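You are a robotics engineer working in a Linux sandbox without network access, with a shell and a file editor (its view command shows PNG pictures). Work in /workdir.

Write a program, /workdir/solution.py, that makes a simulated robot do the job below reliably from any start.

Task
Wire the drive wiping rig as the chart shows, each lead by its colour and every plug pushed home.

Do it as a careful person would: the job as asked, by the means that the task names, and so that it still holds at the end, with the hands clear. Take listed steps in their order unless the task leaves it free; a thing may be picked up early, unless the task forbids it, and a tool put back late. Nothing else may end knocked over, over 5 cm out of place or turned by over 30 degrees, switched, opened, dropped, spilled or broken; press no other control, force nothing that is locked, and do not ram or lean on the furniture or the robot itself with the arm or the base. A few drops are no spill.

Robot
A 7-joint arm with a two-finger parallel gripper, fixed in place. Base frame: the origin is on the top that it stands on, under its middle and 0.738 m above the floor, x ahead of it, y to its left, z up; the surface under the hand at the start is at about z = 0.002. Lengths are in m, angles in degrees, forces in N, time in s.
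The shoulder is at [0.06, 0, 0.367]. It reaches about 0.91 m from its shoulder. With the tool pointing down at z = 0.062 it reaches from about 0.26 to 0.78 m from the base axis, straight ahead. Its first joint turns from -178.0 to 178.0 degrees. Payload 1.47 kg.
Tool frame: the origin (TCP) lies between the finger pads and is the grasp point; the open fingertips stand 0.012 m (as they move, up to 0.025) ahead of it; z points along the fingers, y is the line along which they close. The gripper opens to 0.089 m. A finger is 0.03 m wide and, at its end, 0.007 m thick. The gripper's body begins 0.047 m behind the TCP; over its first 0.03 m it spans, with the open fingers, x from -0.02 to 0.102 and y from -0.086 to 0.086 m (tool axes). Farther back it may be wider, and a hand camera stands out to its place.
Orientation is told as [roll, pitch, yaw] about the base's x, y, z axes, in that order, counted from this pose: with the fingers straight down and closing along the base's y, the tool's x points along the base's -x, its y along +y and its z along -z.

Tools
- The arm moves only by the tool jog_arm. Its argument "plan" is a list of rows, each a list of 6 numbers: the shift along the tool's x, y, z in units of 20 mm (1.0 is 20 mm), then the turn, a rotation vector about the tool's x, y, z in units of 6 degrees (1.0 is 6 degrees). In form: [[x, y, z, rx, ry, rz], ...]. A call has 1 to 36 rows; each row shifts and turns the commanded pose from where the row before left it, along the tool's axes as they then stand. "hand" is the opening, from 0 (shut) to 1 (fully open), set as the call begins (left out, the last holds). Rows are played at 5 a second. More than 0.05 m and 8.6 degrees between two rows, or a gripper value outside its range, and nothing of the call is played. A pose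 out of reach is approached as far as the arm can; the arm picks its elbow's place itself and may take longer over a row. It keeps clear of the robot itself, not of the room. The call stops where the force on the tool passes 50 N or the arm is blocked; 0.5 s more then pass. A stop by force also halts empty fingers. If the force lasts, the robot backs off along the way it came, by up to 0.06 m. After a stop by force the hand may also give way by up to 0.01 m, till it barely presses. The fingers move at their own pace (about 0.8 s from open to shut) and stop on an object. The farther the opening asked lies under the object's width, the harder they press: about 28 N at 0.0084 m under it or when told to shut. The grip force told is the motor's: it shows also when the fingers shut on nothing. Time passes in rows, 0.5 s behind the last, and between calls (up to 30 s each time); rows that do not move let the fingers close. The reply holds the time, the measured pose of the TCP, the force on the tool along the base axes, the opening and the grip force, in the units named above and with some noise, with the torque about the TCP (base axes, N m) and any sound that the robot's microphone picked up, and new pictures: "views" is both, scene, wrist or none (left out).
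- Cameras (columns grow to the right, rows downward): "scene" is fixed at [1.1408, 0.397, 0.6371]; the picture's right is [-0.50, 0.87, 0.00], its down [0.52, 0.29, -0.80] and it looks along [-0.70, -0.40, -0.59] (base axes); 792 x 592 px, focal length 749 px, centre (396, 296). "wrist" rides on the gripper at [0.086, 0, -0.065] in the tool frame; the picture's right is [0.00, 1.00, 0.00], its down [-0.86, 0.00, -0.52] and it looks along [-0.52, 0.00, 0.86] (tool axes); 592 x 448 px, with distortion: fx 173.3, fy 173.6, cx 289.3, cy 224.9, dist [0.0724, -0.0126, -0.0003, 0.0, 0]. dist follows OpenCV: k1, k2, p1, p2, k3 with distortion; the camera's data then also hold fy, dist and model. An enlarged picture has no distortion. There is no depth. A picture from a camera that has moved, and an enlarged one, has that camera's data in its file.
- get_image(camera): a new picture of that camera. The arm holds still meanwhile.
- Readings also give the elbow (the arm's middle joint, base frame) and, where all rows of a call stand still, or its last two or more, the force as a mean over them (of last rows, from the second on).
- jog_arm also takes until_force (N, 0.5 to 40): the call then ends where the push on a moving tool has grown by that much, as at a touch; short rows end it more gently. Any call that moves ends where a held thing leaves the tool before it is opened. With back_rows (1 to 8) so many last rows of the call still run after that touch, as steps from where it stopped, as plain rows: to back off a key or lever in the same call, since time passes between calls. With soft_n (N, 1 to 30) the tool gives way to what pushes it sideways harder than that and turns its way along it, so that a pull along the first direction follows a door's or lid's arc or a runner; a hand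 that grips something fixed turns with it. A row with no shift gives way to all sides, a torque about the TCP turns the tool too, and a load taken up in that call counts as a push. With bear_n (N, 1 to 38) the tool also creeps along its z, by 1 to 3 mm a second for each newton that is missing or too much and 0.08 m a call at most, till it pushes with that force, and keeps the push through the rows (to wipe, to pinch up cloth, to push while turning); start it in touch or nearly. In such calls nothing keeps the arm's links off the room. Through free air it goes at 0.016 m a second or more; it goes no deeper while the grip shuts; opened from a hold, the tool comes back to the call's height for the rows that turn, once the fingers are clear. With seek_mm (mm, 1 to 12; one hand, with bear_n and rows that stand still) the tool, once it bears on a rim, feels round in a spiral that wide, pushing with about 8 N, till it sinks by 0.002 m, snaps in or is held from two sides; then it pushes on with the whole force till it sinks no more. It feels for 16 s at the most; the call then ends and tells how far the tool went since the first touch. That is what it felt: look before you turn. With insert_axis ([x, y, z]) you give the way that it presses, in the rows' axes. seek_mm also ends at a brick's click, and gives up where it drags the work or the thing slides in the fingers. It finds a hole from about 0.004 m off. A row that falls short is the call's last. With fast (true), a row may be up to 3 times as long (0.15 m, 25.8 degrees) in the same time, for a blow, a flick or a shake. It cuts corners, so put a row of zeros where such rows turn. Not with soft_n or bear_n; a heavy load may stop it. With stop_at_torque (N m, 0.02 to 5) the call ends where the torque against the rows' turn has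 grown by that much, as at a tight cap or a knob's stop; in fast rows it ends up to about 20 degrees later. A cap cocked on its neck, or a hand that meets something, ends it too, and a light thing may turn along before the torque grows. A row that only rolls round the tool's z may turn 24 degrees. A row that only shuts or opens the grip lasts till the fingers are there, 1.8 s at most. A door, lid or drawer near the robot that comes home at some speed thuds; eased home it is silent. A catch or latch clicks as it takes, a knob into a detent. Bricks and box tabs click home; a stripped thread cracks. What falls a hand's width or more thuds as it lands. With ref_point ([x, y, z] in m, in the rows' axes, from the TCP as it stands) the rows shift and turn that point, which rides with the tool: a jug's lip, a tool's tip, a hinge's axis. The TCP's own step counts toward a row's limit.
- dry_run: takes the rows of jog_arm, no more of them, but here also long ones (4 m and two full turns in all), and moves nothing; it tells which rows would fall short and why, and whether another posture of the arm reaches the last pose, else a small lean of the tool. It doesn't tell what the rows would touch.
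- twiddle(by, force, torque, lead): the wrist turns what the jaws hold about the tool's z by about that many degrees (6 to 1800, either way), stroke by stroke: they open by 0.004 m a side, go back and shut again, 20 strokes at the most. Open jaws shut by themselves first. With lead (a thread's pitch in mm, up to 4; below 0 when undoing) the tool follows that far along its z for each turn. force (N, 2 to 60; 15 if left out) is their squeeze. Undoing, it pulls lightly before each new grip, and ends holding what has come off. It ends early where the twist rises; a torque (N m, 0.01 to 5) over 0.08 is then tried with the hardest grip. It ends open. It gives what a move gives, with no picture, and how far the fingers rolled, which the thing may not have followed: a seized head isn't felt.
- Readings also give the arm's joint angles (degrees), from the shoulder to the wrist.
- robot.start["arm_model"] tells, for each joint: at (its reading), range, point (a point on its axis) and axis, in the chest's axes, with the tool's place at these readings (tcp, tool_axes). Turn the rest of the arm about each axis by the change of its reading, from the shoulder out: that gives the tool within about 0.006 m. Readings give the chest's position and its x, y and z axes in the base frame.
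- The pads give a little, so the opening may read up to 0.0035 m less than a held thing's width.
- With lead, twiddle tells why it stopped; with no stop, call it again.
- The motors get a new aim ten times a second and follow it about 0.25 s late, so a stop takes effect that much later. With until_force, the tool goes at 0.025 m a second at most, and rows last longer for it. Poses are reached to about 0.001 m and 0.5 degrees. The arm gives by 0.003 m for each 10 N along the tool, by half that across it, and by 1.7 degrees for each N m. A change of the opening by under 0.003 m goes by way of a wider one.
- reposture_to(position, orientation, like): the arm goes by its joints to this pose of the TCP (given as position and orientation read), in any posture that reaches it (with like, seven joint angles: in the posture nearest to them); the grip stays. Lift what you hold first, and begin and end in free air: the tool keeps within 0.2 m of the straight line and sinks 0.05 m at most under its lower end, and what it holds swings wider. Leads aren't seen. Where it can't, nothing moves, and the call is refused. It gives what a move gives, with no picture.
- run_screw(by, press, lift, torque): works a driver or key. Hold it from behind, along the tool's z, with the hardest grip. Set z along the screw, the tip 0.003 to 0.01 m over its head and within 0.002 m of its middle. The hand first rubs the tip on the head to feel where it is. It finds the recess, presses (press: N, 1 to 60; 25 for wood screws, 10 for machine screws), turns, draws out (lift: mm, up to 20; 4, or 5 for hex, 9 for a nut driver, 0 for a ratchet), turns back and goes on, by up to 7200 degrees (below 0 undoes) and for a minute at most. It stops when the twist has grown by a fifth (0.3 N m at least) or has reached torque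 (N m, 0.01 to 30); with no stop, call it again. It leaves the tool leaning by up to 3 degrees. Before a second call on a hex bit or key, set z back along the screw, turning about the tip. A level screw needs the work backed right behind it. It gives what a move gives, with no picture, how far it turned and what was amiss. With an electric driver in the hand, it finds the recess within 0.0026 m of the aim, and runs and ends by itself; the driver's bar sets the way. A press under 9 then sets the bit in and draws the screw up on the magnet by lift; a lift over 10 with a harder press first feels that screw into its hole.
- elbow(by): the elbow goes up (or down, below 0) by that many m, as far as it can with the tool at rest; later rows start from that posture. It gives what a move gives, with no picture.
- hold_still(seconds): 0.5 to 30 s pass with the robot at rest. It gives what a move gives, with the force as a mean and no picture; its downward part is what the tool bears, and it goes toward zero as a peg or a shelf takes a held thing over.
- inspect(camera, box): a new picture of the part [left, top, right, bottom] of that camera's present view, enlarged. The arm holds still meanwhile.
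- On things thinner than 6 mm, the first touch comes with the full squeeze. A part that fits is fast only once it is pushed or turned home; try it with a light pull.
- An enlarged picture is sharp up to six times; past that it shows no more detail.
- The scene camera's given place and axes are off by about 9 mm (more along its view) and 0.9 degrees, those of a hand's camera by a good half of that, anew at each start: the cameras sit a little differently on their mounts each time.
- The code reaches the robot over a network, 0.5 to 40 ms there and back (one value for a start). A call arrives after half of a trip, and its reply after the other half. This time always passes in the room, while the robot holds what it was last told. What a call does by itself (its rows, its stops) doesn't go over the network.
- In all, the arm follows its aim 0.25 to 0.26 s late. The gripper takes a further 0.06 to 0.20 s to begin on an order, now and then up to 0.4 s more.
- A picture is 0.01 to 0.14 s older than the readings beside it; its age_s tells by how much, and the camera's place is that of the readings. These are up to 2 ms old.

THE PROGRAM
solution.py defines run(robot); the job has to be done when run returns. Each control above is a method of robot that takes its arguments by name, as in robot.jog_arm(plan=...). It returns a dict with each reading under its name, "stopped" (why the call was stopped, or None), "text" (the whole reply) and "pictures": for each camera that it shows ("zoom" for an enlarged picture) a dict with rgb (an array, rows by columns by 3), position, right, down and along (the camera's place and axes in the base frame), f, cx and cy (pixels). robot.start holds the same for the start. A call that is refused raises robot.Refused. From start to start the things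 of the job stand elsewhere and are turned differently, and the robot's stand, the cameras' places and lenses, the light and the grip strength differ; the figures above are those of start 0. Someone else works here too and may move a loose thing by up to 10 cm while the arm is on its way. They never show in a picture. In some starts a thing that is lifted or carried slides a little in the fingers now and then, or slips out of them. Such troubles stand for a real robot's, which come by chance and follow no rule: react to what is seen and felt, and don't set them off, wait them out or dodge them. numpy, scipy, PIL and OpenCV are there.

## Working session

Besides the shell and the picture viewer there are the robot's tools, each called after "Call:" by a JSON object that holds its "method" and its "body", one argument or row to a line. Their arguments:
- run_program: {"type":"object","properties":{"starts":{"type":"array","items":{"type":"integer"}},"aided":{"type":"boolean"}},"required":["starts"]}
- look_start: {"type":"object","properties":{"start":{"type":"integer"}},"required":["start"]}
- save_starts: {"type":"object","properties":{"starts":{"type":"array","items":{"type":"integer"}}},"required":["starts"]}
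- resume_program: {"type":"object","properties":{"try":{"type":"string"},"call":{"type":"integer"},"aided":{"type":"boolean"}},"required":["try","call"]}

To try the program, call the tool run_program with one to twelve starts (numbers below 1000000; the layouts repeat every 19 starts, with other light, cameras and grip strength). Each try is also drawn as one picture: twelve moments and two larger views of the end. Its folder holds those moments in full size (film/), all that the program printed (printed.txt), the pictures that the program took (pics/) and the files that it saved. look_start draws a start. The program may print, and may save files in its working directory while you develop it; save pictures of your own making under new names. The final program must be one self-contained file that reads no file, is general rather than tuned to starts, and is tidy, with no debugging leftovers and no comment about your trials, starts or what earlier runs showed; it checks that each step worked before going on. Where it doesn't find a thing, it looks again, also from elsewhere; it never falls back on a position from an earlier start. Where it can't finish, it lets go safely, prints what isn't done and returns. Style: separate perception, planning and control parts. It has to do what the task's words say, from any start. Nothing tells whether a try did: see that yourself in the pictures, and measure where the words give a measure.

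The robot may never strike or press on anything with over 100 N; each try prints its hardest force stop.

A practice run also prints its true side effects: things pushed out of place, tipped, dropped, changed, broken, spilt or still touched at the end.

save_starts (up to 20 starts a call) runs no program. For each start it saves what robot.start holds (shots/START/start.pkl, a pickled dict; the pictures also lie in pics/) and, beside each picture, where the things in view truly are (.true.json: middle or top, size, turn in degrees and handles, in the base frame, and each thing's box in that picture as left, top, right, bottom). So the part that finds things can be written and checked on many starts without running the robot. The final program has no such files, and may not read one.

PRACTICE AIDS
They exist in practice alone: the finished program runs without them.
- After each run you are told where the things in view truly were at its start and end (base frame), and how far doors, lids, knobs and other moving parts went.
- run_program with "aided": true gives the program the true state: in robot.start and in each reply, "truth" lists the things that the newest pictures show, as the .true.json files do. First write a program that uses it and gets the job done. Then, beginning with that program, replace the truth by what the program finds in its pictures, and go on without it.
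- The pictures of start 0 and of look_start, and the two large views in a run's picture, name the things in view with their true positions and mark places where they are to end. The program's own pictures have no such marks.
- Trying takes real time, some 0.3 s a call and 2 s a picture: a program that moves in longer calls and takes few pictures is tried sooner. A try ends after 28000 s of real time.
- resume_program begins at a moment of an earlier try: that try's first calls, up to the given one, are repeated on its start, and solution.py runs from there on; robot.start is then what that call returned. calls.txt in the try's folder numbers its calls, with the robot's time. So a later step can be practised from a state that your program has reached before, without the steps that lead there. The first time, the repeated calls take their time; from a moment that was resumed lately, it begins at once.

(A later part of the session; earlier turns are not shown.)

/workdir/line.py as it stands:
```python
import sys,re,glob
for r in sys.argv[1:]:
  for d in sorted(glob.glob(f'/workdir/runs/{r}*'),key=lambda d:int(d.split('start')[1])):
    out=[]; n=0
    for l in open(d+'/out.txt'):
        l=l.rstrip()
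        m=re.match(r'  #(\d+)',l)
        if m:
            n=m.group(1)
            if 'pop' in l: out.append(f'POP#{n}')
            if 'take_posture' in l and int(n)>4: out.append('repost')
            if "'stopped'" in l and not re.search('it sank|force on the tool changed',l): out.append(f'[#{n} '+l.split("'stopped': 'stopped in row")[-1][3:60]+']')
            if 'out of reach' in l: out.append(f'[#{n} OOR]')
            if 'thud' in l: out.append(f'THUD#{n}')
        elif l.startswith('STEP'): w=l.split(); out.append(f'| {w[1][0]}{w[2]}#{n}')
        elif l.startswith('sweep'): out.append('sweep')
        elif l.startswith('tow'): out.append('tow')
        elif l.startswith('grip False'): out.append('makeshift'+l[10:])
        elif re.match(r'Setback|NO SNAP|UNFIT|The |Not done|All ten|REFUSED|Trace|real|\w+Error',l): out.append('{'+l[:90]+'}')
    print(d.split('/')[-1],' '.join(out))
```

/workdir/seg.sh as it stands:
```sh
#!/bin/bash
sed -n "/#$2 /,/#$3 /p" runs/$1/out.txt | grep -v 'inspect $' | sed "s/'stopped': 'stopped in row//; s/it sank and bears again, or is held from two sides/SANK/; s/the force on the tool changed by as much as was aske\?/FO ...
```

Call:
{"method": "run_program", "body": {
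  "starts": [570060,570079,570098,570160,570179,570180,570200,570220,570240,570260,570280,570300]
}}

```text
start 570060: the program ran to its end; ended at 438 s after 253 calls; force stops 0; side effects: none; picture: runs/026_start570060/film.png
truly, at the start (base frame, m): green data lead middle [0.783, 0.113, 0.005]; green lead plug middle [0.831, -0.011, 0.01], turned -176.0 degrees; green lead plug middle [0.755, -0.016, 0.01], turned -176.0 degrees; yellow power lead middle [0.665, 0.144, 0.005]; yellow lead plug middle [0.668, 0.011, 0.01], turned 165.0 degrees; yellow lead plug middle [0.595, 0.031, 0.01], turned 165.0 degrees; red power lead middle [0.451, 0.165, 0.005]; red lead plug middle [0.546, 0.072, 0.01], turned -151.0 degrees; red lead plug middle [0.48, 0.035, 0.01], turned -151.0 degrees; blue data lead middle [0.324, 0.109, 0.005]; blue lead plug middle [0.352, -0.021, 0.01], turned 176.0 degrees; blue lead plug middle [0.276, -0.016, 0.01], turned 174.0 degrees; white power lead middle [0.274, 0.183, 0.006]; white lead plug middle [0.265, 0.052, 0.01], turned 156.0 degrees; white lead plug middle [0.193, 0.076, 0.01], turned 160.0 degrees; wiring chart middle [0.467, -0.325, 0.135], turned 178.0 degrees
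truly, at the end (base frame, m): green data lead middle [0.604, 0.073, 0.018]; green lead plug middle [0.653, -0.051, 0.038], turned -179.0 degrees; green lead plug middle [0.583, -0.051, 0.038], turned -180.0 degrees; yellow power lead middle [0.554, 0.052, 0.023]; yellow lead plug middle [0.697, -0.052, 0.038], turned -180.0 degrees; yellow lead plug middle [0.409, -0.052, 0.038], turned -179.0 degrees; red power lead middle [0.486, 0.073, 0.017]; red lead plug middle [0.507, -0.052, 0.038], turned -180.0 degrees; red lead plug middle [0.447, -0.052, 0.038], turned -180.0 degrees; blue data lead middle [0.422, 0.062, 0.02]; blue lead plug middle [0.545, -0.051, 0.038], turned -180.0 degrees; blue lead plug middle [0.301, -0.051, 0.038], turned 180.0 degrees; white power lead middle [0.32, 0.074, 0.019]; white lead plug middle [0.371, -0.052, 0.038], turned -180.0 degrees; white lead plug middle [0.257, -0.052, 0.038], turned -180.0 degrees

start 570079: the program ran to its end; ended at 458 s after 262 calls; force stops 2, the hardest at 50 N; side effects: none; picture: runs/026_start570079/film.png
truly, at the start (base frame, m): green data lead middle [0.783, 0.113, 0.005]; green lead plug middle [0.831, -0.011, 0.01], turned -176.0 degrees; green lead plug middle [0.755, -0.016, 0.01], turned -176.0 degrees; yellow power lead middle [0.665, 0.144, 0.005]; yellow lead plug middle [0.668, 0.011, 0.01], turned 165.0 degrees; yellow lead plug middle [0.595, 0.031, 0.01], turned 165.0 degrees; red power lead middle [0.451, 0.165, 0.005]; red lead plug middle [0.546, 0.072, 0.01], turned -151.0 degrees; red lead plug middle [0.48, 0.035, 0.01], turned -151.0 degrees; blue data lead middle [0.324, 0.109, 0.005]; blue lead plug middle [0.352, -0.021, 0.01], turned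 176.0 degrees; blue lead plug middle [0.276, -0.016, 0.01], turned 174.0 degrees; white power lead middle [0.274, 0.183, 0.006]; white lead plug middle [0.265, 0.052, 0.01], turned 156.0 degrees; white lead plug middle [0.193, 0.076, 0.01], turned 160.0 degrees; wiring chart middle [0.467, -0.325, 0.135], turned 178.0 degrees
truly, at the end (base frame, m): green data lead middle [0.604, 0.073, 0.018]; green lead plug middle [0.653, -0.051, 0.038], turned -180.0 degrees; green lead plug middle [0.583, -0.051, 0.038], turned -180.0 degrees; yellow power lead middle [0.554, 0.053, 0.023]; yellow lead plug middle [0.697, -0.052, 0.038], turned -180.0 degrees; yellow lead plug middle [0.409, -0.052, 0.038], turned -180.0 degrees; red power lead middle [0.486, 0.073, 0.017]; red lead plug middle [0.507, -0.052, 0.038], turned -180.0 degrees; red lead plug middle [0.447, -0.052, 0.038], turned -179.0 degrees; blue data lead middle [0.422, 0.062, 0.021]; blue lead plug middle [0.545, -0.051, 0.038], turned -179.0 degrees; blue lead plug middle [0.301, -0.051, 0.038], turned 180.0 degrees; white power lead middle [0.318, 0.074, 0.019]; white lead plug middle [0.371, -0.052, 0.038], turned -180.0 degrees; white lead plug middle [0.257, -0.052, 0.038], turned -180.0 degrees

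start 570098: the program ran to its end; ended at 439 s after 252 calls; force stops 0; side effects: none; picture: runs/026_start570098/film.png
truly, at the start (base frame, m): green data lead middle [0.783, 0.113, 0.005]; green lead plug middle [0.831, -0.011, 0.01], turned -176.0 degrees; green lead plug middle [0.755, -0.016, 0.01], turned -176.0 degrees; yellow power lead middle [0.665, 0.144, 0.005]; yellow lead plug middle [0.668, 0.011, 0.01], turned 165.0 degrees; yellow lead plug middle [0.595, 0.031, 0.01], turned 165.0 degrees; red power lead middle [0.451, 0.165, 0.005]; red lead plug middle [0.546, 0.072, 0.01], turned -151.0 degrees; red lead plug middle [0.48, 0.035, 0.01], turned -151.0 degrees; blue data lead middle [0.324, 0.109, 0.005]; blue lead plug middle [0.352, -0.021, 0.01], turned 176.0 degrees; blue lead plug middle [0.276, -0.016, 0.01], turned 174.0 degrees; white power lead middle [0.274, 0.183, 0.006]; white lead plug middle [0.265, 0.052, 0.01], turned 156.0 degrees; white lead plug middle [0.193, 0.076, 0.01], turned 160.0 degrees
truly, at the end (base frame, m): green data lead middle [0.601, 0.073, 0.019]; green lead plug middle [0.652, -0.051, 0.038], turned -177.0 degrees; green lead plug middle [0.583, -0.051, 0.038], turned -179.0 degrees; yellow power lead middle [0.554, 0.053, 0.023]; yellow lead plug middle [0.697, -0.052, 0.038], turned -179.0 degrees; yellow lead plug middle [0.409, -0.052, 0.038], turned -180.0 degrees; red power lead middle [0.486, 0.073, 0.017]; red lead plug middle [0.507, -0.052, 0.038], turned -179.0 degrees; red lead plug middle [0.447, -0.052, 0.038], turned -180.0 degrees; blue data lead middle [0.422, 0.062, 0.02]; blue lead plug middle [0.545, -0.051, 0.038], turned -179.0 degrees; blue lead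 plug middle [0.301, -0.051, 0.038], turned 180.0 degrees; white power lead middle [0.319, 0.074, 0.02]; white lead plug middle [0.371, -0.052, 0.038], turned -180.0 degrees; white lead plug middle [0.257, -0.052, 0.038], turned -179.0 degrees

start 570160: the program ran to its end; ended at 419 s after 241 calls; force stops 0; side effects: none; picture: runs/026_start570160/film.png
truly, at the start (base frame, m): green data lead middle [0.752, 0.025, 0.005]; green lead plug middle [0.858, -0.056, 0.009], turned -144.0 degrees; green lead plug middle [0.796, -0.1, 0.01], turned -144.0 degrees; yellow power lead middle [0.643, 0.149, 0.005]; yellow lead plug middle [0.642, 0.016, 0.01], turned 163.0 degrees; yellow lead plug middle [0.57, 0.038, 0.01], turned 163.0 degrees; red power lead middle [0.507, 0.154, 0.005]; red lead plug middle [0.522, 0.022, 0.01], turned 170.0 degrees; red lead plug middle [0.447, 0.035, 0.01], turned 170.0 degrees; blue data lead middle [0.32, 0.165, 0.005]; blue lead plug middle [0.372, 0.071, 0.01], turned -143.0 degrees; blue lead plug middle [0.311, 0.026, 0.01], turned -143.0 degrees; white power lead middle [0.253, 0.233, 0.002]; white lead plug middle [0.263, 0.101, 0.01], turned 168.0 degrees; white lead plug middle [0.189, 0.116, 0.01], turned 168.0 degrees; wiring chart middle [0.441, -0.317, 0.135], turned 177.0 degrees
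truly, at the end (base frame, m): green data lead middle [0.619, 0.074, 0.018]; green lead plug middle [0.653, -0.051, 0.038], turned 179.0 degrees; green lead plug middle [0.583, -0.051, 0.038], turned 180.0 degrees; yellow power lead middle [0.554, 0.053, 0.024]; yellow lead plug middle [0.697, -0.052, 0.038], turned -180.0 degrees; yellow lead plug middle [0.409, -0.052, 0.038], turned -180.0 degrees; red power lead middle [0.468, 0.073, 0.016]; red lead plug middle [0.507, -0.052, 0.038], turned -180.0 degrees; red lead plug middle [0.447, -0.052, 0.038], turned -179.0 degrees; blue data lead middle [0.435, 0.059, 0.019]; blue lead plug middle [0.545, -0.051, 0.038], turned -179.0 degrees; blue lead plug middle [0.301, -0.051, 0.038], turned 180.0 degrees; white power lead middle [0.317, 0.074, 0.018]; white lead plug middle [0.371, -0.052, 0.038], turned -180.0 degrees; white lead plug middle [0.257, -0.052, 0.038], turned 180.0 degrees; wiring chart middle [0.441, -0.317, 0.135], turned 177.0 degrees

start 570179: the program ran to its end; ended at 591 s after 343 calls; force stops 1, the hardest at 50 N; side effects: none; picture: runs/026_start570179/film.png
truly, at the start (base frame, m): green data lead middle [0.752, 0.025, 0.005]; green lead plug middle [0.858, -0.056, 0.009], turned -144.0 degrees; green lead plug middle [0.796, -0.1, 0.01], turned -144.0 degrees; yellow power lead middle [0.643, 0.149, 0.005]; yellow lead plug middle [0.642, 0.016, 0.01], turned 163.0 degrees; yellow lead plug middle [0.57, 0.038, 0.01], turned 163.0 degrees; red power lead middle [0.507, 0.154, 0.005]; red lead plug middle [0.522, 0.022, 0.01], turned 170.0 degrees; red lead plug middle [0.447, 0.035, 0.01], turned 170.0 degrees; blue data lead middle [0.32, 0.165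, 0.005]; blue lead plug middle [0.372, 0.071, 0.01], turned -143.0 degrees; blue lead plug middle [0.311, 0.026, 0.01], turned -143.0 degrees; white power lead middle [0.253, 0.233, 0.002]; white lead plug middle [0.263, 0.101, 0.01], turned 168.0 degrees; white lead plug middle [0.189, 0.116, 0.01], turned 168.0 degrees
truly, at the end (base frame, m): green data lead middle [0.621, 0.074, 0.018]; green lead plug middle [0.653, -0.051, 0.038], turned 180.0 degrees; green lead plug middle [0.583, -0.051, 0.038], turned 180.0 degrees; yellow power lead middle [0.554, 0.053, 0.021]; yellow lead plug middle [0.697, -0.051, 0.037], turned -179.0 degrees; yellow lead plug middle [0.409, -0.052, 0.038], turned -180.0 degrees; red power lead middle [0.469, 0.072, 0.016]; red lead plug middle [0.507, -0.052, 0.038], turned -180.0 degrees; red lead plug middle [0.447, -0.052, 0.038], turned -179.0 degrees; blue data lead middle [0.439, 0.057, 0.021]; blue lead plug middle [0.545, -0.051, 0.038], turned -179.0 degrees; blue lead plug middle [0.301, -0.051, 0.038], turned 180.0 degrees; white power lead middle [0.316, 0.074, 0.02]; white lead plug middle [0.371, -0.052, 0.038], turned -180.0 degrees; white lead plug middle [0.257, -0.052, 0.038], turned 180.0 degrees; wiring chart middle [0.441, -0.317, 0.135], turned 177.0 degrees
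truly, parts that move: parts box lid flap turns from 90 (shut) to 0 (open) degrees: 0 at the start, 0 to 0 on the way, 0 at the end

start 570180: the program ran to its end; ended at 423 s after 248 calls; force stops 0; side effects: none; picture: runs/026_start570180/film.png
truly, at the start (base frame, m): green data lead middle [0.809, 0.008, 0.005]; green lead plug middle [0.838, -0.122, 0.01], turned 176.0 degrees; green lead plug middle [0.762, -0.117, 0.01], turned 176.0 degrees; yellow power lead middle [0.657, 0.022, 0.005]; yellow lead plug middle [0.724, -0.093, 0.01], turned -166.0 degrees; yellow lead plug middle [0.65, -0.111, 0.01], turned -166.0 degrees; red power lead middle [0.537, 0.052, 0.005]; red lead plug middle [0.599, -0.066, 0.01], turned -169.0 degrees; red lead plug middle [0.525, -0.081, 0.01], turned -169.0 degrees; blue data lead middle [0.427, 0.108, 0.004]; blue lead plug middle [0.457, -0.022, 0.01], turned 177.0 degrees; blue lead plug middle [0.382, -0.017, 0.01], turned 177.0 degrees; white power lead middle [0.236, 0.04, 0.005]; white lead plug middle [0.265, -0.09, 0.01], turned 176.0 degrees; white lead plug middle [0.189, -0.085, 0.01], turned 176.0 degrees; wiring chart middle [0.564, -0.424, 0.135], turned -180.0 degrees
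truly, at the end (base frame, m): green data lead middle [0.659, -0.026, 0.019]; green lead plug middle [0.703, -0.151, 0.038], turned -180.0 degrees; green lead plug middle [0.633, -0.151, 0.038], turned -180.0 degrees; yellow power lead middle [0.602, -0.048, 0.021]; yellow lead plug middle [0.747, -0.152, 0.038], turned -180.0 degrees; yellow lead plug middle [0.459, -0.152, 0.038], turned 180.0 degrees; red power lead middle [0.522, -0.027, 0.017]; red lead plug middle [0.557, -0.152, 0.038], turned -180.0 degrees; red lead plug middle [0.497, -0.152, 0.038], turned -180.0 degrees; blue data lead middle [0.471, -0.038, 0.02]; blue lead plug middle [0.595, -0.151, 0.038], turned -179.0 degrees; blue lead plug middle [0.351, -0.151, 0.038], turned 179.0 degrees; white power lead middle [0.367, -0.026, 0.019]; white lead plug middle [0.421, -0.152, 0.038], turned -180.0 degrees; white lead plug middle [0.307, -0.152, 0.038], turned -180.0 degrees
truly, parts that move: parts box lid flap turns from 90 (shut) to 0 (open) degrees: 0 at the start, 0 to 0 on the way, 0 at the end

start 570200: the program ran to its end; ended at 376 s after 227 calls; force stops 0; side effects: none; picture: runs/026_start570200/film.png
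truly, at the start (base frame, m): green data lead middle [0.673, 0.206, 0.005]; green lead plug middle [0.752, 0.095, 0.01], turned -159.0 degrees; green lead plug middle [0.691, 0.083, 0.01], turned -150.0 degrees; yellow power lead middle [0.61, 0.12, 0.006]; yellow lead plug middle [0.684, 0.011, 0.01], turned -161.0 degrees; yellow lead plug middle [0.611, -0.014, 0.01], turned -163.0 degrees; red power lead middle [0.45, 0.108, 0.009]; red lead plug middle [0.55, 0.025, 0.01], turned -146.0 degrees; red lead plug middle [0.488, -0.018, 0.01], turned -146.0 degrees; blue data lead middle [0.426, 0.187, 0.005]; blue lead plug middle [0.416, 0.054, 0.01], turned 159.0 degrees; blue lead plug middle [0.346, 0.081, 0.01], turned 160.0 degrees; white power lead middle [0.3, 0.128, 0.005]; white lead plug middle [0.315, -0.004, 0.01], turned 172.0 degrees; white lead plug middle [0.24, 0.01, 0.01], turned 169.0 degrees
truly, at the end (base frame, m): green data lead middle [0.623, 0.049, 0.025]; green lead plug middle [0.703, -0.051, 0.038], turned -179.0 degrees; green lead plug middle [0.633, -0.051, 0.038], turned -180.0 degrees; yellow power lead middle [0.606, 0.053, 0.024]; yellow lead plug middle [0.747, -0.051, 0.038], turned -178.0 degrees; yellow lead plug middle [0.459, -0.051, 0.039], turned 180.0 degrees; red power lead middle [0.526, 0.073, 0.021]; red lead plug middle [0.557, -0.051, 0.039], turned -180.0 degrees; red lead plug middle [0.497, -0.052, 0.038], turned -180.0 degrees; blue data lead middle [0.473, 0.062, 0.024]; blue lead plug middle [0.595, -0.051, 0.038], turned -180.0 degrees; blue lead plug middle [0.351, -0.051, 0.038], turned 180.0 degrees; white power lead middle [0.367, 0.074, 0.019]; white lead plug middle [0.421, -0.052, 0.038],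 turned -179.0 degrees; white lead plug middle [0.307, -0.052, 0.038], turned -180.0 degrees; wiring chart middle [0.461, -0.316, 0.135], turned -176.0 degrees
truly, parts that move: parts box lid flap turns from 90 (shut) to 0 (open) degrees: 0 at the start, 0 to 0 on the way, 0 at the end

start 570220: the program ran to its end; ended at 586 s after 332 calls; force stops 0; side effects: none; picture: runs/026_start570220/film.png
truly, at the start (base frame, m): green data lead middle [0.565, -0.516, 0.005]; green lead plug middle [0.584, -0.647, 0.01], turned 171.0 degrees; green lead plug middle [0.509, -0.636, 0.01], turned 171.0 degrees; yellow power lead middle [0.541, -0.367, 0.006]; yellow lead plug middle [0.485, -0.487, 0.01], turned 138.0 degrees; yellow lead plug middle [0.428, -0.437, 0.01], turned 138.0 degrees; red power lead middle [0.49, -0.366, 0.005]; red lead plug middle [0.432, -0.486, 0.01], turned 138.0 degrees; red lead plug middle [0.376, -0.435, 0.01], turned 138.0 degrees; blue data lead middle [0.365, -0.28, 0.005]; blue lead plug middle [0.246, -0.341, 0.01], turned 100.0 degrees; blue lead plug middle [0.233, -0.266, 0.01], turned 100.0 degrees; white power lead middle [0.279, -0.138, 0.005]; white lead plug middle [0.186, -0.234, 0.01], turned 119.0 degrees; white lead plug middle [0.149, -0.167, 0.01], turned 119.0 degrees
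truly, at the end (base frame, m): green data lead middle [0.471, -0.456, 0.019]; green lead plug middle [0.376, -0.519, 0.038], turned 135.0 degrees; green lead plug middle [0.426, -0.568, 0.039], turned 136.0 degrees; yellow power lead middle [0.429, -0.425, 0.022]; yellow lead plug middle [0.457, -0.6, 0.038], turned 135.0 degrees; yellow lead plug middle [0.253, -0.396, 0.038], turned 135.0 degrees; red power lead middle [0.377, -0.346, 0.017]; red lead plug middle [0.322, -0.465, 0.038], turned 136.0 degrees; red lead plug middle [0.28, -0.423, 0.038], turned 135.0 degrees; blue data lead middle [0.342, -0.324, 0.021]; blue lead plug middle [0.349, -0.492, 0.038], turned 136.0 degrees; blue lead plug middle [0.177, -0.32, 0.038], turned 134.0 degrees; white power lead middle [0.274, -0.24, 0.019]; white lead plug middle [0.226, -0.369, 0.038], turned 135.0 degrees; white lead plug middle [0.145, -0.289, 0.038], turned 135.0 degrees; wiring chart middle [0.074, -0.596, 0.135], turned 138.0 degrees
truly, parts that move: parts box left lid wing turns from 90 (shut) to 0 (open) degrees: 0 at the start, 0 to 0 on the way, 0 at the end

start 570240: the program ran to its end; ended at 407 s after 245 calls; force stops 0; side effects: none; picture: runs/026_start570240/film.png
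truly, at the start (base frame, m): green data lead middle [0.764, -0.003, 0.005]; green lead plug middle [0.848, -0.106, 0.01], turned -158.0 degrees; green lead plug middle [0.778, -0.135, 0.01], turned -158.0 degrees; yellow power lead middle [0.609, 0.035, 0.005]; yellow lead plug middle [0.608, -0.097, 0.01], turned 163.0 degrees; yellow lead plug middle [0.535, -0.075, 0.01], turned 163.0 degrees; red power lead middle [0.677, -0.039, 0.008]; red lead plug middle [0.686, -0.167, 0.01], turned 172.0 degrees; red lead plug middle [0.61, -0.157, 0.01], turned 172.0 degrees; blue data lead middle [0.365, -0.01, 0.005]; blue lead plug middle [0.417, -0.132, 0.01], turned -174.0 degrees; blue lead plug middle [0.341, -0.141, 0.01], turned -174.0 degrees; white power lead middle [0.243, -0.014, 0.005]; white lead plug middle [0.298, -0.135, 0.01], turned -172.0 degrees; white lead plug middle [0.223, -0.145, 0.01], turned -172.0 degrees; wiring chart middle [0.564, -0.481, 0.135], turned 179.0 degrees
truly, at the end (base frame, m): green data lead middle [0.67, -0.076, 0.018]; green lead plug middle [0.703, -0.201, 0.038], turned 180.0 degrees; green lead plug middle [0.633, -0.201, 0.038], turned 180.0 degrees; yellow power lead middle [0.601, -0.097, 0.025]; yellow lead plug middle [0.747, -0.202, 0.038], turned -180.0 degrees; yellow lead plug middle [0.459, -0.202, 0.038], turned -180.0 degrees; red power lead middle [0.483, -0.097, 0.024]; red lead plug middle [0.557, -0.202, 0.038], turned -179.0 degrees; red lead plug middle [0.497, -0.202, 0.038], turned -180.0 degrees; blue data lead middle [0.466, -0.089, 0.019]; blue lead plug middle [0.595, -0.201, 0.038], turned -180.0 degrees; blue lead plug middle [0.351, -0.201, 0.038], turned 180.0 degrees; white power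 lead middle [0.369, -0.076, 0.019]; white lead plug middle [0.421, -0.202, 0.038], turned -180.0 degrees; white lead plug middle [0.307, -0.202, 0.038], turned -180.0 degrees
truly, parts that move: parts box lid flap turns from 90 (shut) to 0 (open) degrees: 0 at the start, 0 to 0 on the way, 0 at the end

start 570260: the program ran to its end; ended at 423 s after 259 calls; force stops 0; side effects: none; picture: runs/026_start570260/film.png
truly, at the start (base frame, m): green data lead middle [0.617, -0.368, 0.003]; green lead plug middle [0.554, -0.485, 0.01], turned 135.0 degrees; green lead plug middle [0.5, -0.432, 0.01], turned 135.0 degrees; yellow power lead middle [0.485, -0.406, 0.005]; yellow lead plug middle [0.43, -0.527, 0.01], turned 139.0 degrees; yellow lead plug middle [0.372, -0.477, 0.01], turned 139.0 degrees; red power lead middle [0.377, -0.283, 0.005]; red lead plug middle [0.352, -0.414, 0.01], turned 152.0 degrees; red lead plug middle [0.284, -0.378, 0.01], turned 152.0 degrees; blue data lead middle [0.31, -0.207, 0.005]; blue lead plug middle [0.261, -0.331, 0.01], turned 142.0 degrees; blue lead plug middle [0.202, -0.285, 0.01], turned 142.0 degrees; white power lead middle [0.257, -0.117, 0.005]; white lead plug middle [0.189, -0.232, 0.01], turned 133.0 degrees; white lead plug middle [0.138, -0.177, 0.01], turned 133.0 degrees
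truly, at the end (base frame, m): green data lead middle [0.48, -0.447, 0.018]; green lead plug middle [0.426, -0.569, 0.038], turned 135.0 degrees; green lead plug middle [0.376, -0.519, 0.038], turned 135.0 degrees; yellow power lead middle [0.429, -0.424, 0.025]; yellow lead plug middle [0.456, -0.6, 0.038], turned 136.0 degrees; yellow lead plug middle [0.253, -0.396, 0.038], turned 135.0 degrees; red power lead middle [0.382, -0.35, 0.017]; red lead plug middle [0.322, -0.466, 0.038], turned 135.0 degrees; red lead plug middle [0.28, -0.423, 0.038], turned 136.0 degrees; blue data lead middle [0.337, -0.321, 0.021]; blue lead plug middle [0.349, -0.492, 0.038], turned 136.0 degrees; blue lead plug middle [0.177, -0.32, 0.038], turned 135.0 degrees; white power lead middle [0.275, -0.242, 0.019]; white lead plug middle [0.226, -0.369, 0.038], turned 135.0 degrees; white lead plug middle [0.145, -0.289, 0.038], turned 135.0 degrees; wiring chart middle [0.13, -0.648, 0.135], turned 133.0 degrees
truly, parts that move: parts box left lid wing turns from 90 (shut) to 0 (open) degrees: 0 at the start, 0 to 0 on the way, 0 at the end

start 570280: the program ran to its end; ended at 418 s after 243 calls; force stops 0; side effects: none; picture: runs/026_start570280/film.png
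truly, at the start (base frame, m): green data lead middle [0.777, -0.015, 0.005]; green lead plug middle [0.882, -0.097, 0.01], turned -144.0 degrees; green lead plug middle [0.82, -0.141, 0.01], turned -144.0 degrees; yellow power lead middle [0.643, 0.067, 0.006]; yellow lead plug middle [0.693, -0.055, 0.01], turned -173.0 degrees; yellow lead plug middle [0.617, -0.063, 0.01], turned -176.0 degrees; red power lead middle [0.544, 0.085, 0.006]; red lead plug middle [0.562, -0.046, 0.01], turned 176.0 degrees; red lead plug middle [0.487, -0.036, 0.01], turned 172.0 degrees; blue data lead middle [0.336, 0.11, 0.005]; blue lead plug middle [0.434, 0.021, 0.01], turned -149.0 degrees; blue lead plug middle [0.369, -0.018, 0.01], turned -149.0 degrees; white power lead middle [0.236, 0.163, 0.005]; white lead plug middle [0.298, 0.047, 0.01], turned -173.0 degrees; white lead plug middle [0.215, 0.028, 0.01], turned -175.0 degrees; wiring chart middle [0.52, -0.366, 0.135], turned -177.0 degrees
truly, at the end (base frame, m): green data lead middle [0.647, 0.012, 0.02]; green lead plug middle [0.633, -0.101, 0.038], turned -180.0 degrees; green lead plug middle [0.703, -0.101, 0.038], turned -179.0 degrees; yellow power lead middle [0.591, -0.003, 0.017]; yellow lead plug middle [0.747, -0.102, 0.038], turned -180.0 degrees; yellow lead plug middle [0.459, -0.102, 0.038], turned 180.0 degrees; red power lead middle [0.527, 0.024, 0.017]; red lead plug middle [0.557, -0.101, 0.037], turned -180.0 degrees; red lead plug middle [0.497, -0.102, 0.038], turned -180.0 degrees; blue data lead middle [0.472, 0.012, 0.021]; blue lead plug middle [0.595, -0.101, 0.038], turned -179.0 degrees; blue lead plug middle [0.351, -0.101, 0.038], turned 179.0 degrees; white power lead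 middle [0.367, 0.024, 0.018]; white lead plug middle [0.421, -0.101, 0.037], turned -180.0 degrees; white lead plug middle [0.307, -0.102, 0.038], turned -180.0 degrees; wiring chart middle [0.52, -0.366, 0.135], turned -177.0 degrees
truly, parts that move: parts box left lid wing turns from 90 (shut) to 0 (open) degrees: 0 at the start, 0 to 0 on the way, 0 at the end

start 570300: the program ran to its end; ended at 370 s after 224 calls; force stops 0; side effects: none; picture: runs/026_start570300/film.png
truly, at the start (base frame, m): green data lead middle [0.462, 0.526, 0.004]; green lead plug middle [0.592, 0.534, 0.01], turned -100.0 degrees; green lead plug middle [0.579, 0.459, 0.01], turned -101.0 degrees; yellow power lead middle [0.425, 0.46, 0.007]; yellow lead plug middle [0.552, 0.419, 0.01], turned -123.0 degrees; yellow lead plug middle [0.508, 0.357, 0.01], turned -124.0 degrees; red power lead middle [0.453, 0.385, 0.007]; red lead plug middle [0.569, 0.319, 0.01], turned -137.0 degrees; red lead plug middle [0.514, 0.267, 0.01], turned -136.0 degrees; blue data lead middle [0.332, 0.416, 0.006]; blue lead plug middle [0.421, 0.318, 0.01], turned -151.0 degrees; blue lead plug middle [0.354, 0.284, 0.01], turned -154.0 degrees; white power lead middle [0.137, 0.173, 0.005]; white lead plug middle [0.263, 0.128, 0.01], turned -126.0 degrees; white lead plug middle [0.218, 0.067, 0.01], turned -126.0 degrees; wiring chart middle [0.702, 0.031, 0.135], turned -134.0 degrees
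truly, at the end (base frame, m): green data lead middle [0.509, 0.362, 0.023]; green lead plug middle [0.639, 0.354, 0.038], turned -133.0 degrees; green lead plug middle [0.59, 0.305, 0.038], turned -136.0 degrees; yellow power lead middle [0.489, 0.346, 0.021]; yellow lead plug middle [0.671, 0.385, 0.038], turned -134.0 degrees; yellow lead plug middle [0.467, 0.182, 0.038], turned -136.0 degrees; red power lead middle [0.411, 0.285, 0.018]; red lead plug middle [0.537, 0.251, 0.038], turned -135.0 degrees; red lead plug middle [0.494, 0.209, 0.038], turned -134.0 degrees; blue data lead middle [0.393, 0.267, 0.023]; blue lead plug middle [0.563, 0.278, 0.038], turned -134.0 degrees; blue lead plug middle [0.391, 0.106, 0.038], turned -136.0 degrees; white power lead middle [0.315, 0.207, 0.019]; white lead plug middle [0.44, 0.155, 0.038], turned -135.0 degrees; white lead plug middle [0.36, 0.074, 0.038], turned -135.0 degrees
truly, parts that move: parts box lid flap turns from 90 (shut) to 0 (open) degrees: 0 at the start, 0 to 0 on the way, 0 at the end
```

```bash
cd /workdir; python3 line.py 026 | sed -E 's/\| [a-z][0-9]#[0-9]+ (sweep )?(\|)/\2/g; s/\| [a-z][0-9]#[0-9]+ (sweep )?(\|)/\2/g; s/\| [a-z][0-9]#[0-9]+ (sweep )?(\|)/\2/g; s/\{real.*//'
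```

```text
026_start570060 | g8#80 makeshift 18.3 | w0#216 makeshift 16.0 | w0#231 {All ten plugs are home.} 
026_start570079 | g8#76 makeshift 18.4 | w0#209 tow | w0#223 [#235  the force on the tool passed its limit at 50 N (the ', '] [#237  the force on the tool passed its limit at 50 N (the ', '] {The white plug in socket 1 is seated anew.} POP#248 {All ten plugs are home.} 
026_start570098 | g8#78 makeshift 18.4 | w0#214 tow | w0#228 {All ten plugs are home.} 
026_start570160 | g8#77 makeshift 18.1 | b1#131 repost | y3#217 sweep {All ten plugs are home.} 
026_start570179 | w0#79 makeshift 15.0 repost | w0#97 [#110  the force on the tool passed its limit at 50 N (the ', '] {NO SNAP} {NO SNAP} | g8#148 tow | w0#165 sweep {Setback: the hand was stopped on its way.} repost | w0#246 sweep repost | b1#269 {NO SNAP} {NO SNAP} | b1#318 repost {All ten plugs are home.} 
026_start570180 | w0#76 tow repost | g8#210 tow | g8#225 {All ten plugs are home.} 
026_start570200 | b6#152 sweep {Setback: the blue plug has moved.} | g7#203 sweep {All ten plugs are home.} 
026_start570220 | g8#20 tow | g8#54 tow | g7#110 tow | w0#164 tow repost | g7#200 tow {Setback: the green cable is caught or has slipped.} | g8#242 sweep makeshift 18.5 | y3#305 sweep {All ten plugs are home.} 
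026_start570240 repost | g8#79 makeshift 18.8 | y9#217 sweep {All ten plugs are home.} 
026_start570260 | w0#81 tow repost | y3#159 tow | w0#237 {All ten plugs are home.} 
026_start570280 | w0#81 repost | g7#183 tow | g7#220 {All ten plugs are home.} 
026_start570300 | g7#156 sweep | y3#199 sweep {All ten plugs are home.} 
```

```bash
cd /workdir && ls && wc -l src/*.py && ./seg.sh 026_start570079 228 242
```

```text
__pycache__
ba0.py
body1.py
brief.sh
build.sh
cal0.pkl
cal190320.pkl
devlib.py
e1.py
e2.py
e3.py
e4.py
e5.py
e6.py
ed.py
final_a.py
line.py
mkres3.py
mkresume.py
mkresume2.py
mont.py
off.py
pics
pics.py
runs
seg.sh
shots
solution.py
src
src_a
src_v1
start0
stats.py
sub.py
t1.py
t10.py
t11.py
t12.py
t13.py
t14.py
t15.py
t2.py
t3.py
t4.py
t5.py
t6.py
t7.py
t8.py
t9.py
v
   79 src/a_head.py
  221 src/b_rig.py
  317 src/c_plug.py
  417 src/d_plan.py
  136 src/e_arm.py
  455 src/f_job.py
   17 src/gather.py
   18 src/r_drop.py
   13 src/r_resume.py
   57 src/z_dev.py
 1730 total
 #228 settle/line_up t399 p[243.7 135.7 44.1] o[0.0, 0.2, -145.2] F[ 0.6 -0.5 0.6] g25.1 
 #229 grasp/pick_up t401 p[243.9 134.6 29.2] o[0.0, 0.1, -145.2] F[-0.2 -0.2 0.1] g25.1 
 #230 grasp/pick_up t402 p[243.9 134.6 29.2] o[0.0, 0.1, -145.2] F[-0.2 0.2 0. ] g14.7 
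grip True 14.7
 #231 travel/carry t410 p[259.4 15.5 88.2] o[-6.1, -0.1, -90.1] F[-0.4 0.4 0.2] g15.2 
 #232 travel/carry t414 p[259.6 -21.2 57.5] o[-6.1, 0.0, -89.6] F[-0.8 1.1 -1. ] g15.2 
expected white [257.5 -25. 37.9] h-90 pitch0.1 roll-6 a0.00
held white [257. -24.8 38. ] h-89 pitch1.3 roll-6 a0.88
 #234 settle/insert t415 p[258.5 -30. 57.3] o[-6.1, 0.0, -89.7] F[-0.6 -0.8 -0.3] g15.2 
 #235 push_home/insert t420 p[258.7 -47.5 55.8] o[-6.4, 1.3, -89.4] F[ 0.6 7.9 -1.4] g15.2 { 3: the force on the tool passed its limit at 50 N (the ', 'went': [-0.0002, -0.0112, -0.0035], 'heard': 'snap', 'stops so far': '1, the h
pushed white [256.5 -50.9 36.2] h-89 pitch-1.2 roll-6 a-3.80
 #236 let_go/push_home t422 p[258.7 -47.5 55.8] o[-6.4, 1.3, -89.4] F[ 0.3 0.2 -0.8] g22.8 {'stops so far': '1, the hardest at 50 N'}
 #237 rise/let_go t423 p[257.8 -47.5 57.5] o[-6.4, 1.3, -89.5] F[-0.2 0. 0.3] g22.8 { 2: the force on the tool passed its limit at 50 N (the ', 'stops so far': '2, the hardest at 50 N'}
 #238 travel/sight_seats t425 p[310.2 -63.3 115.1] o[-0.3, -0.1, -89.8] F[-0.7 -0.1 -0.4] g89.1 {'stops so far': '2, the hardest at 50 N'}
seat 0 proud 2.1 white [256.7 -45. 37.8] h-89 pitch1.5 roll-7 a0.95
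seat 1 proud -0.1 blue [300.2 -47.2 38.1] h-91 pitch-0.5 roll-7 a0.99
seat 2 proud -0.0 white [370.5 -47. 38.1] h-90 pitch0.8 roll1 a0.90
 #240 travel/sight_seats t427 p[476. -62.2 114.5] o[-0.1, 0.3, -89.8] F[-0.3 -0.7 -0.1] g89.1 {'stops so far': '2, the hardest at 50 N'}
seat 3 proud 0.1 yellow [408. -46.9 38.1] h-89 pitch0.6 roll-1 a0.97
seat 4 proud 0.1 red [445.7 -46.8 38.1] h-89 pitch0.8 roll0 a0.97
seat 5 proud 0.3 red [505.7 -46.5 38. ] h-89 pitch0.2 roll1 a0.97
seat 6 proud -0.3 blue [543.8 -47. 38. ] h-90 pitch1.5 roll1 a0.96
 #242 travel/sight_seats t429 p[643.7 -63. 115. ] o[0.1, -0.1, -89.8] F[0.8 0.1 0.1] g89.1 {'stops so far': '2, the hardest at 50 N'}
```

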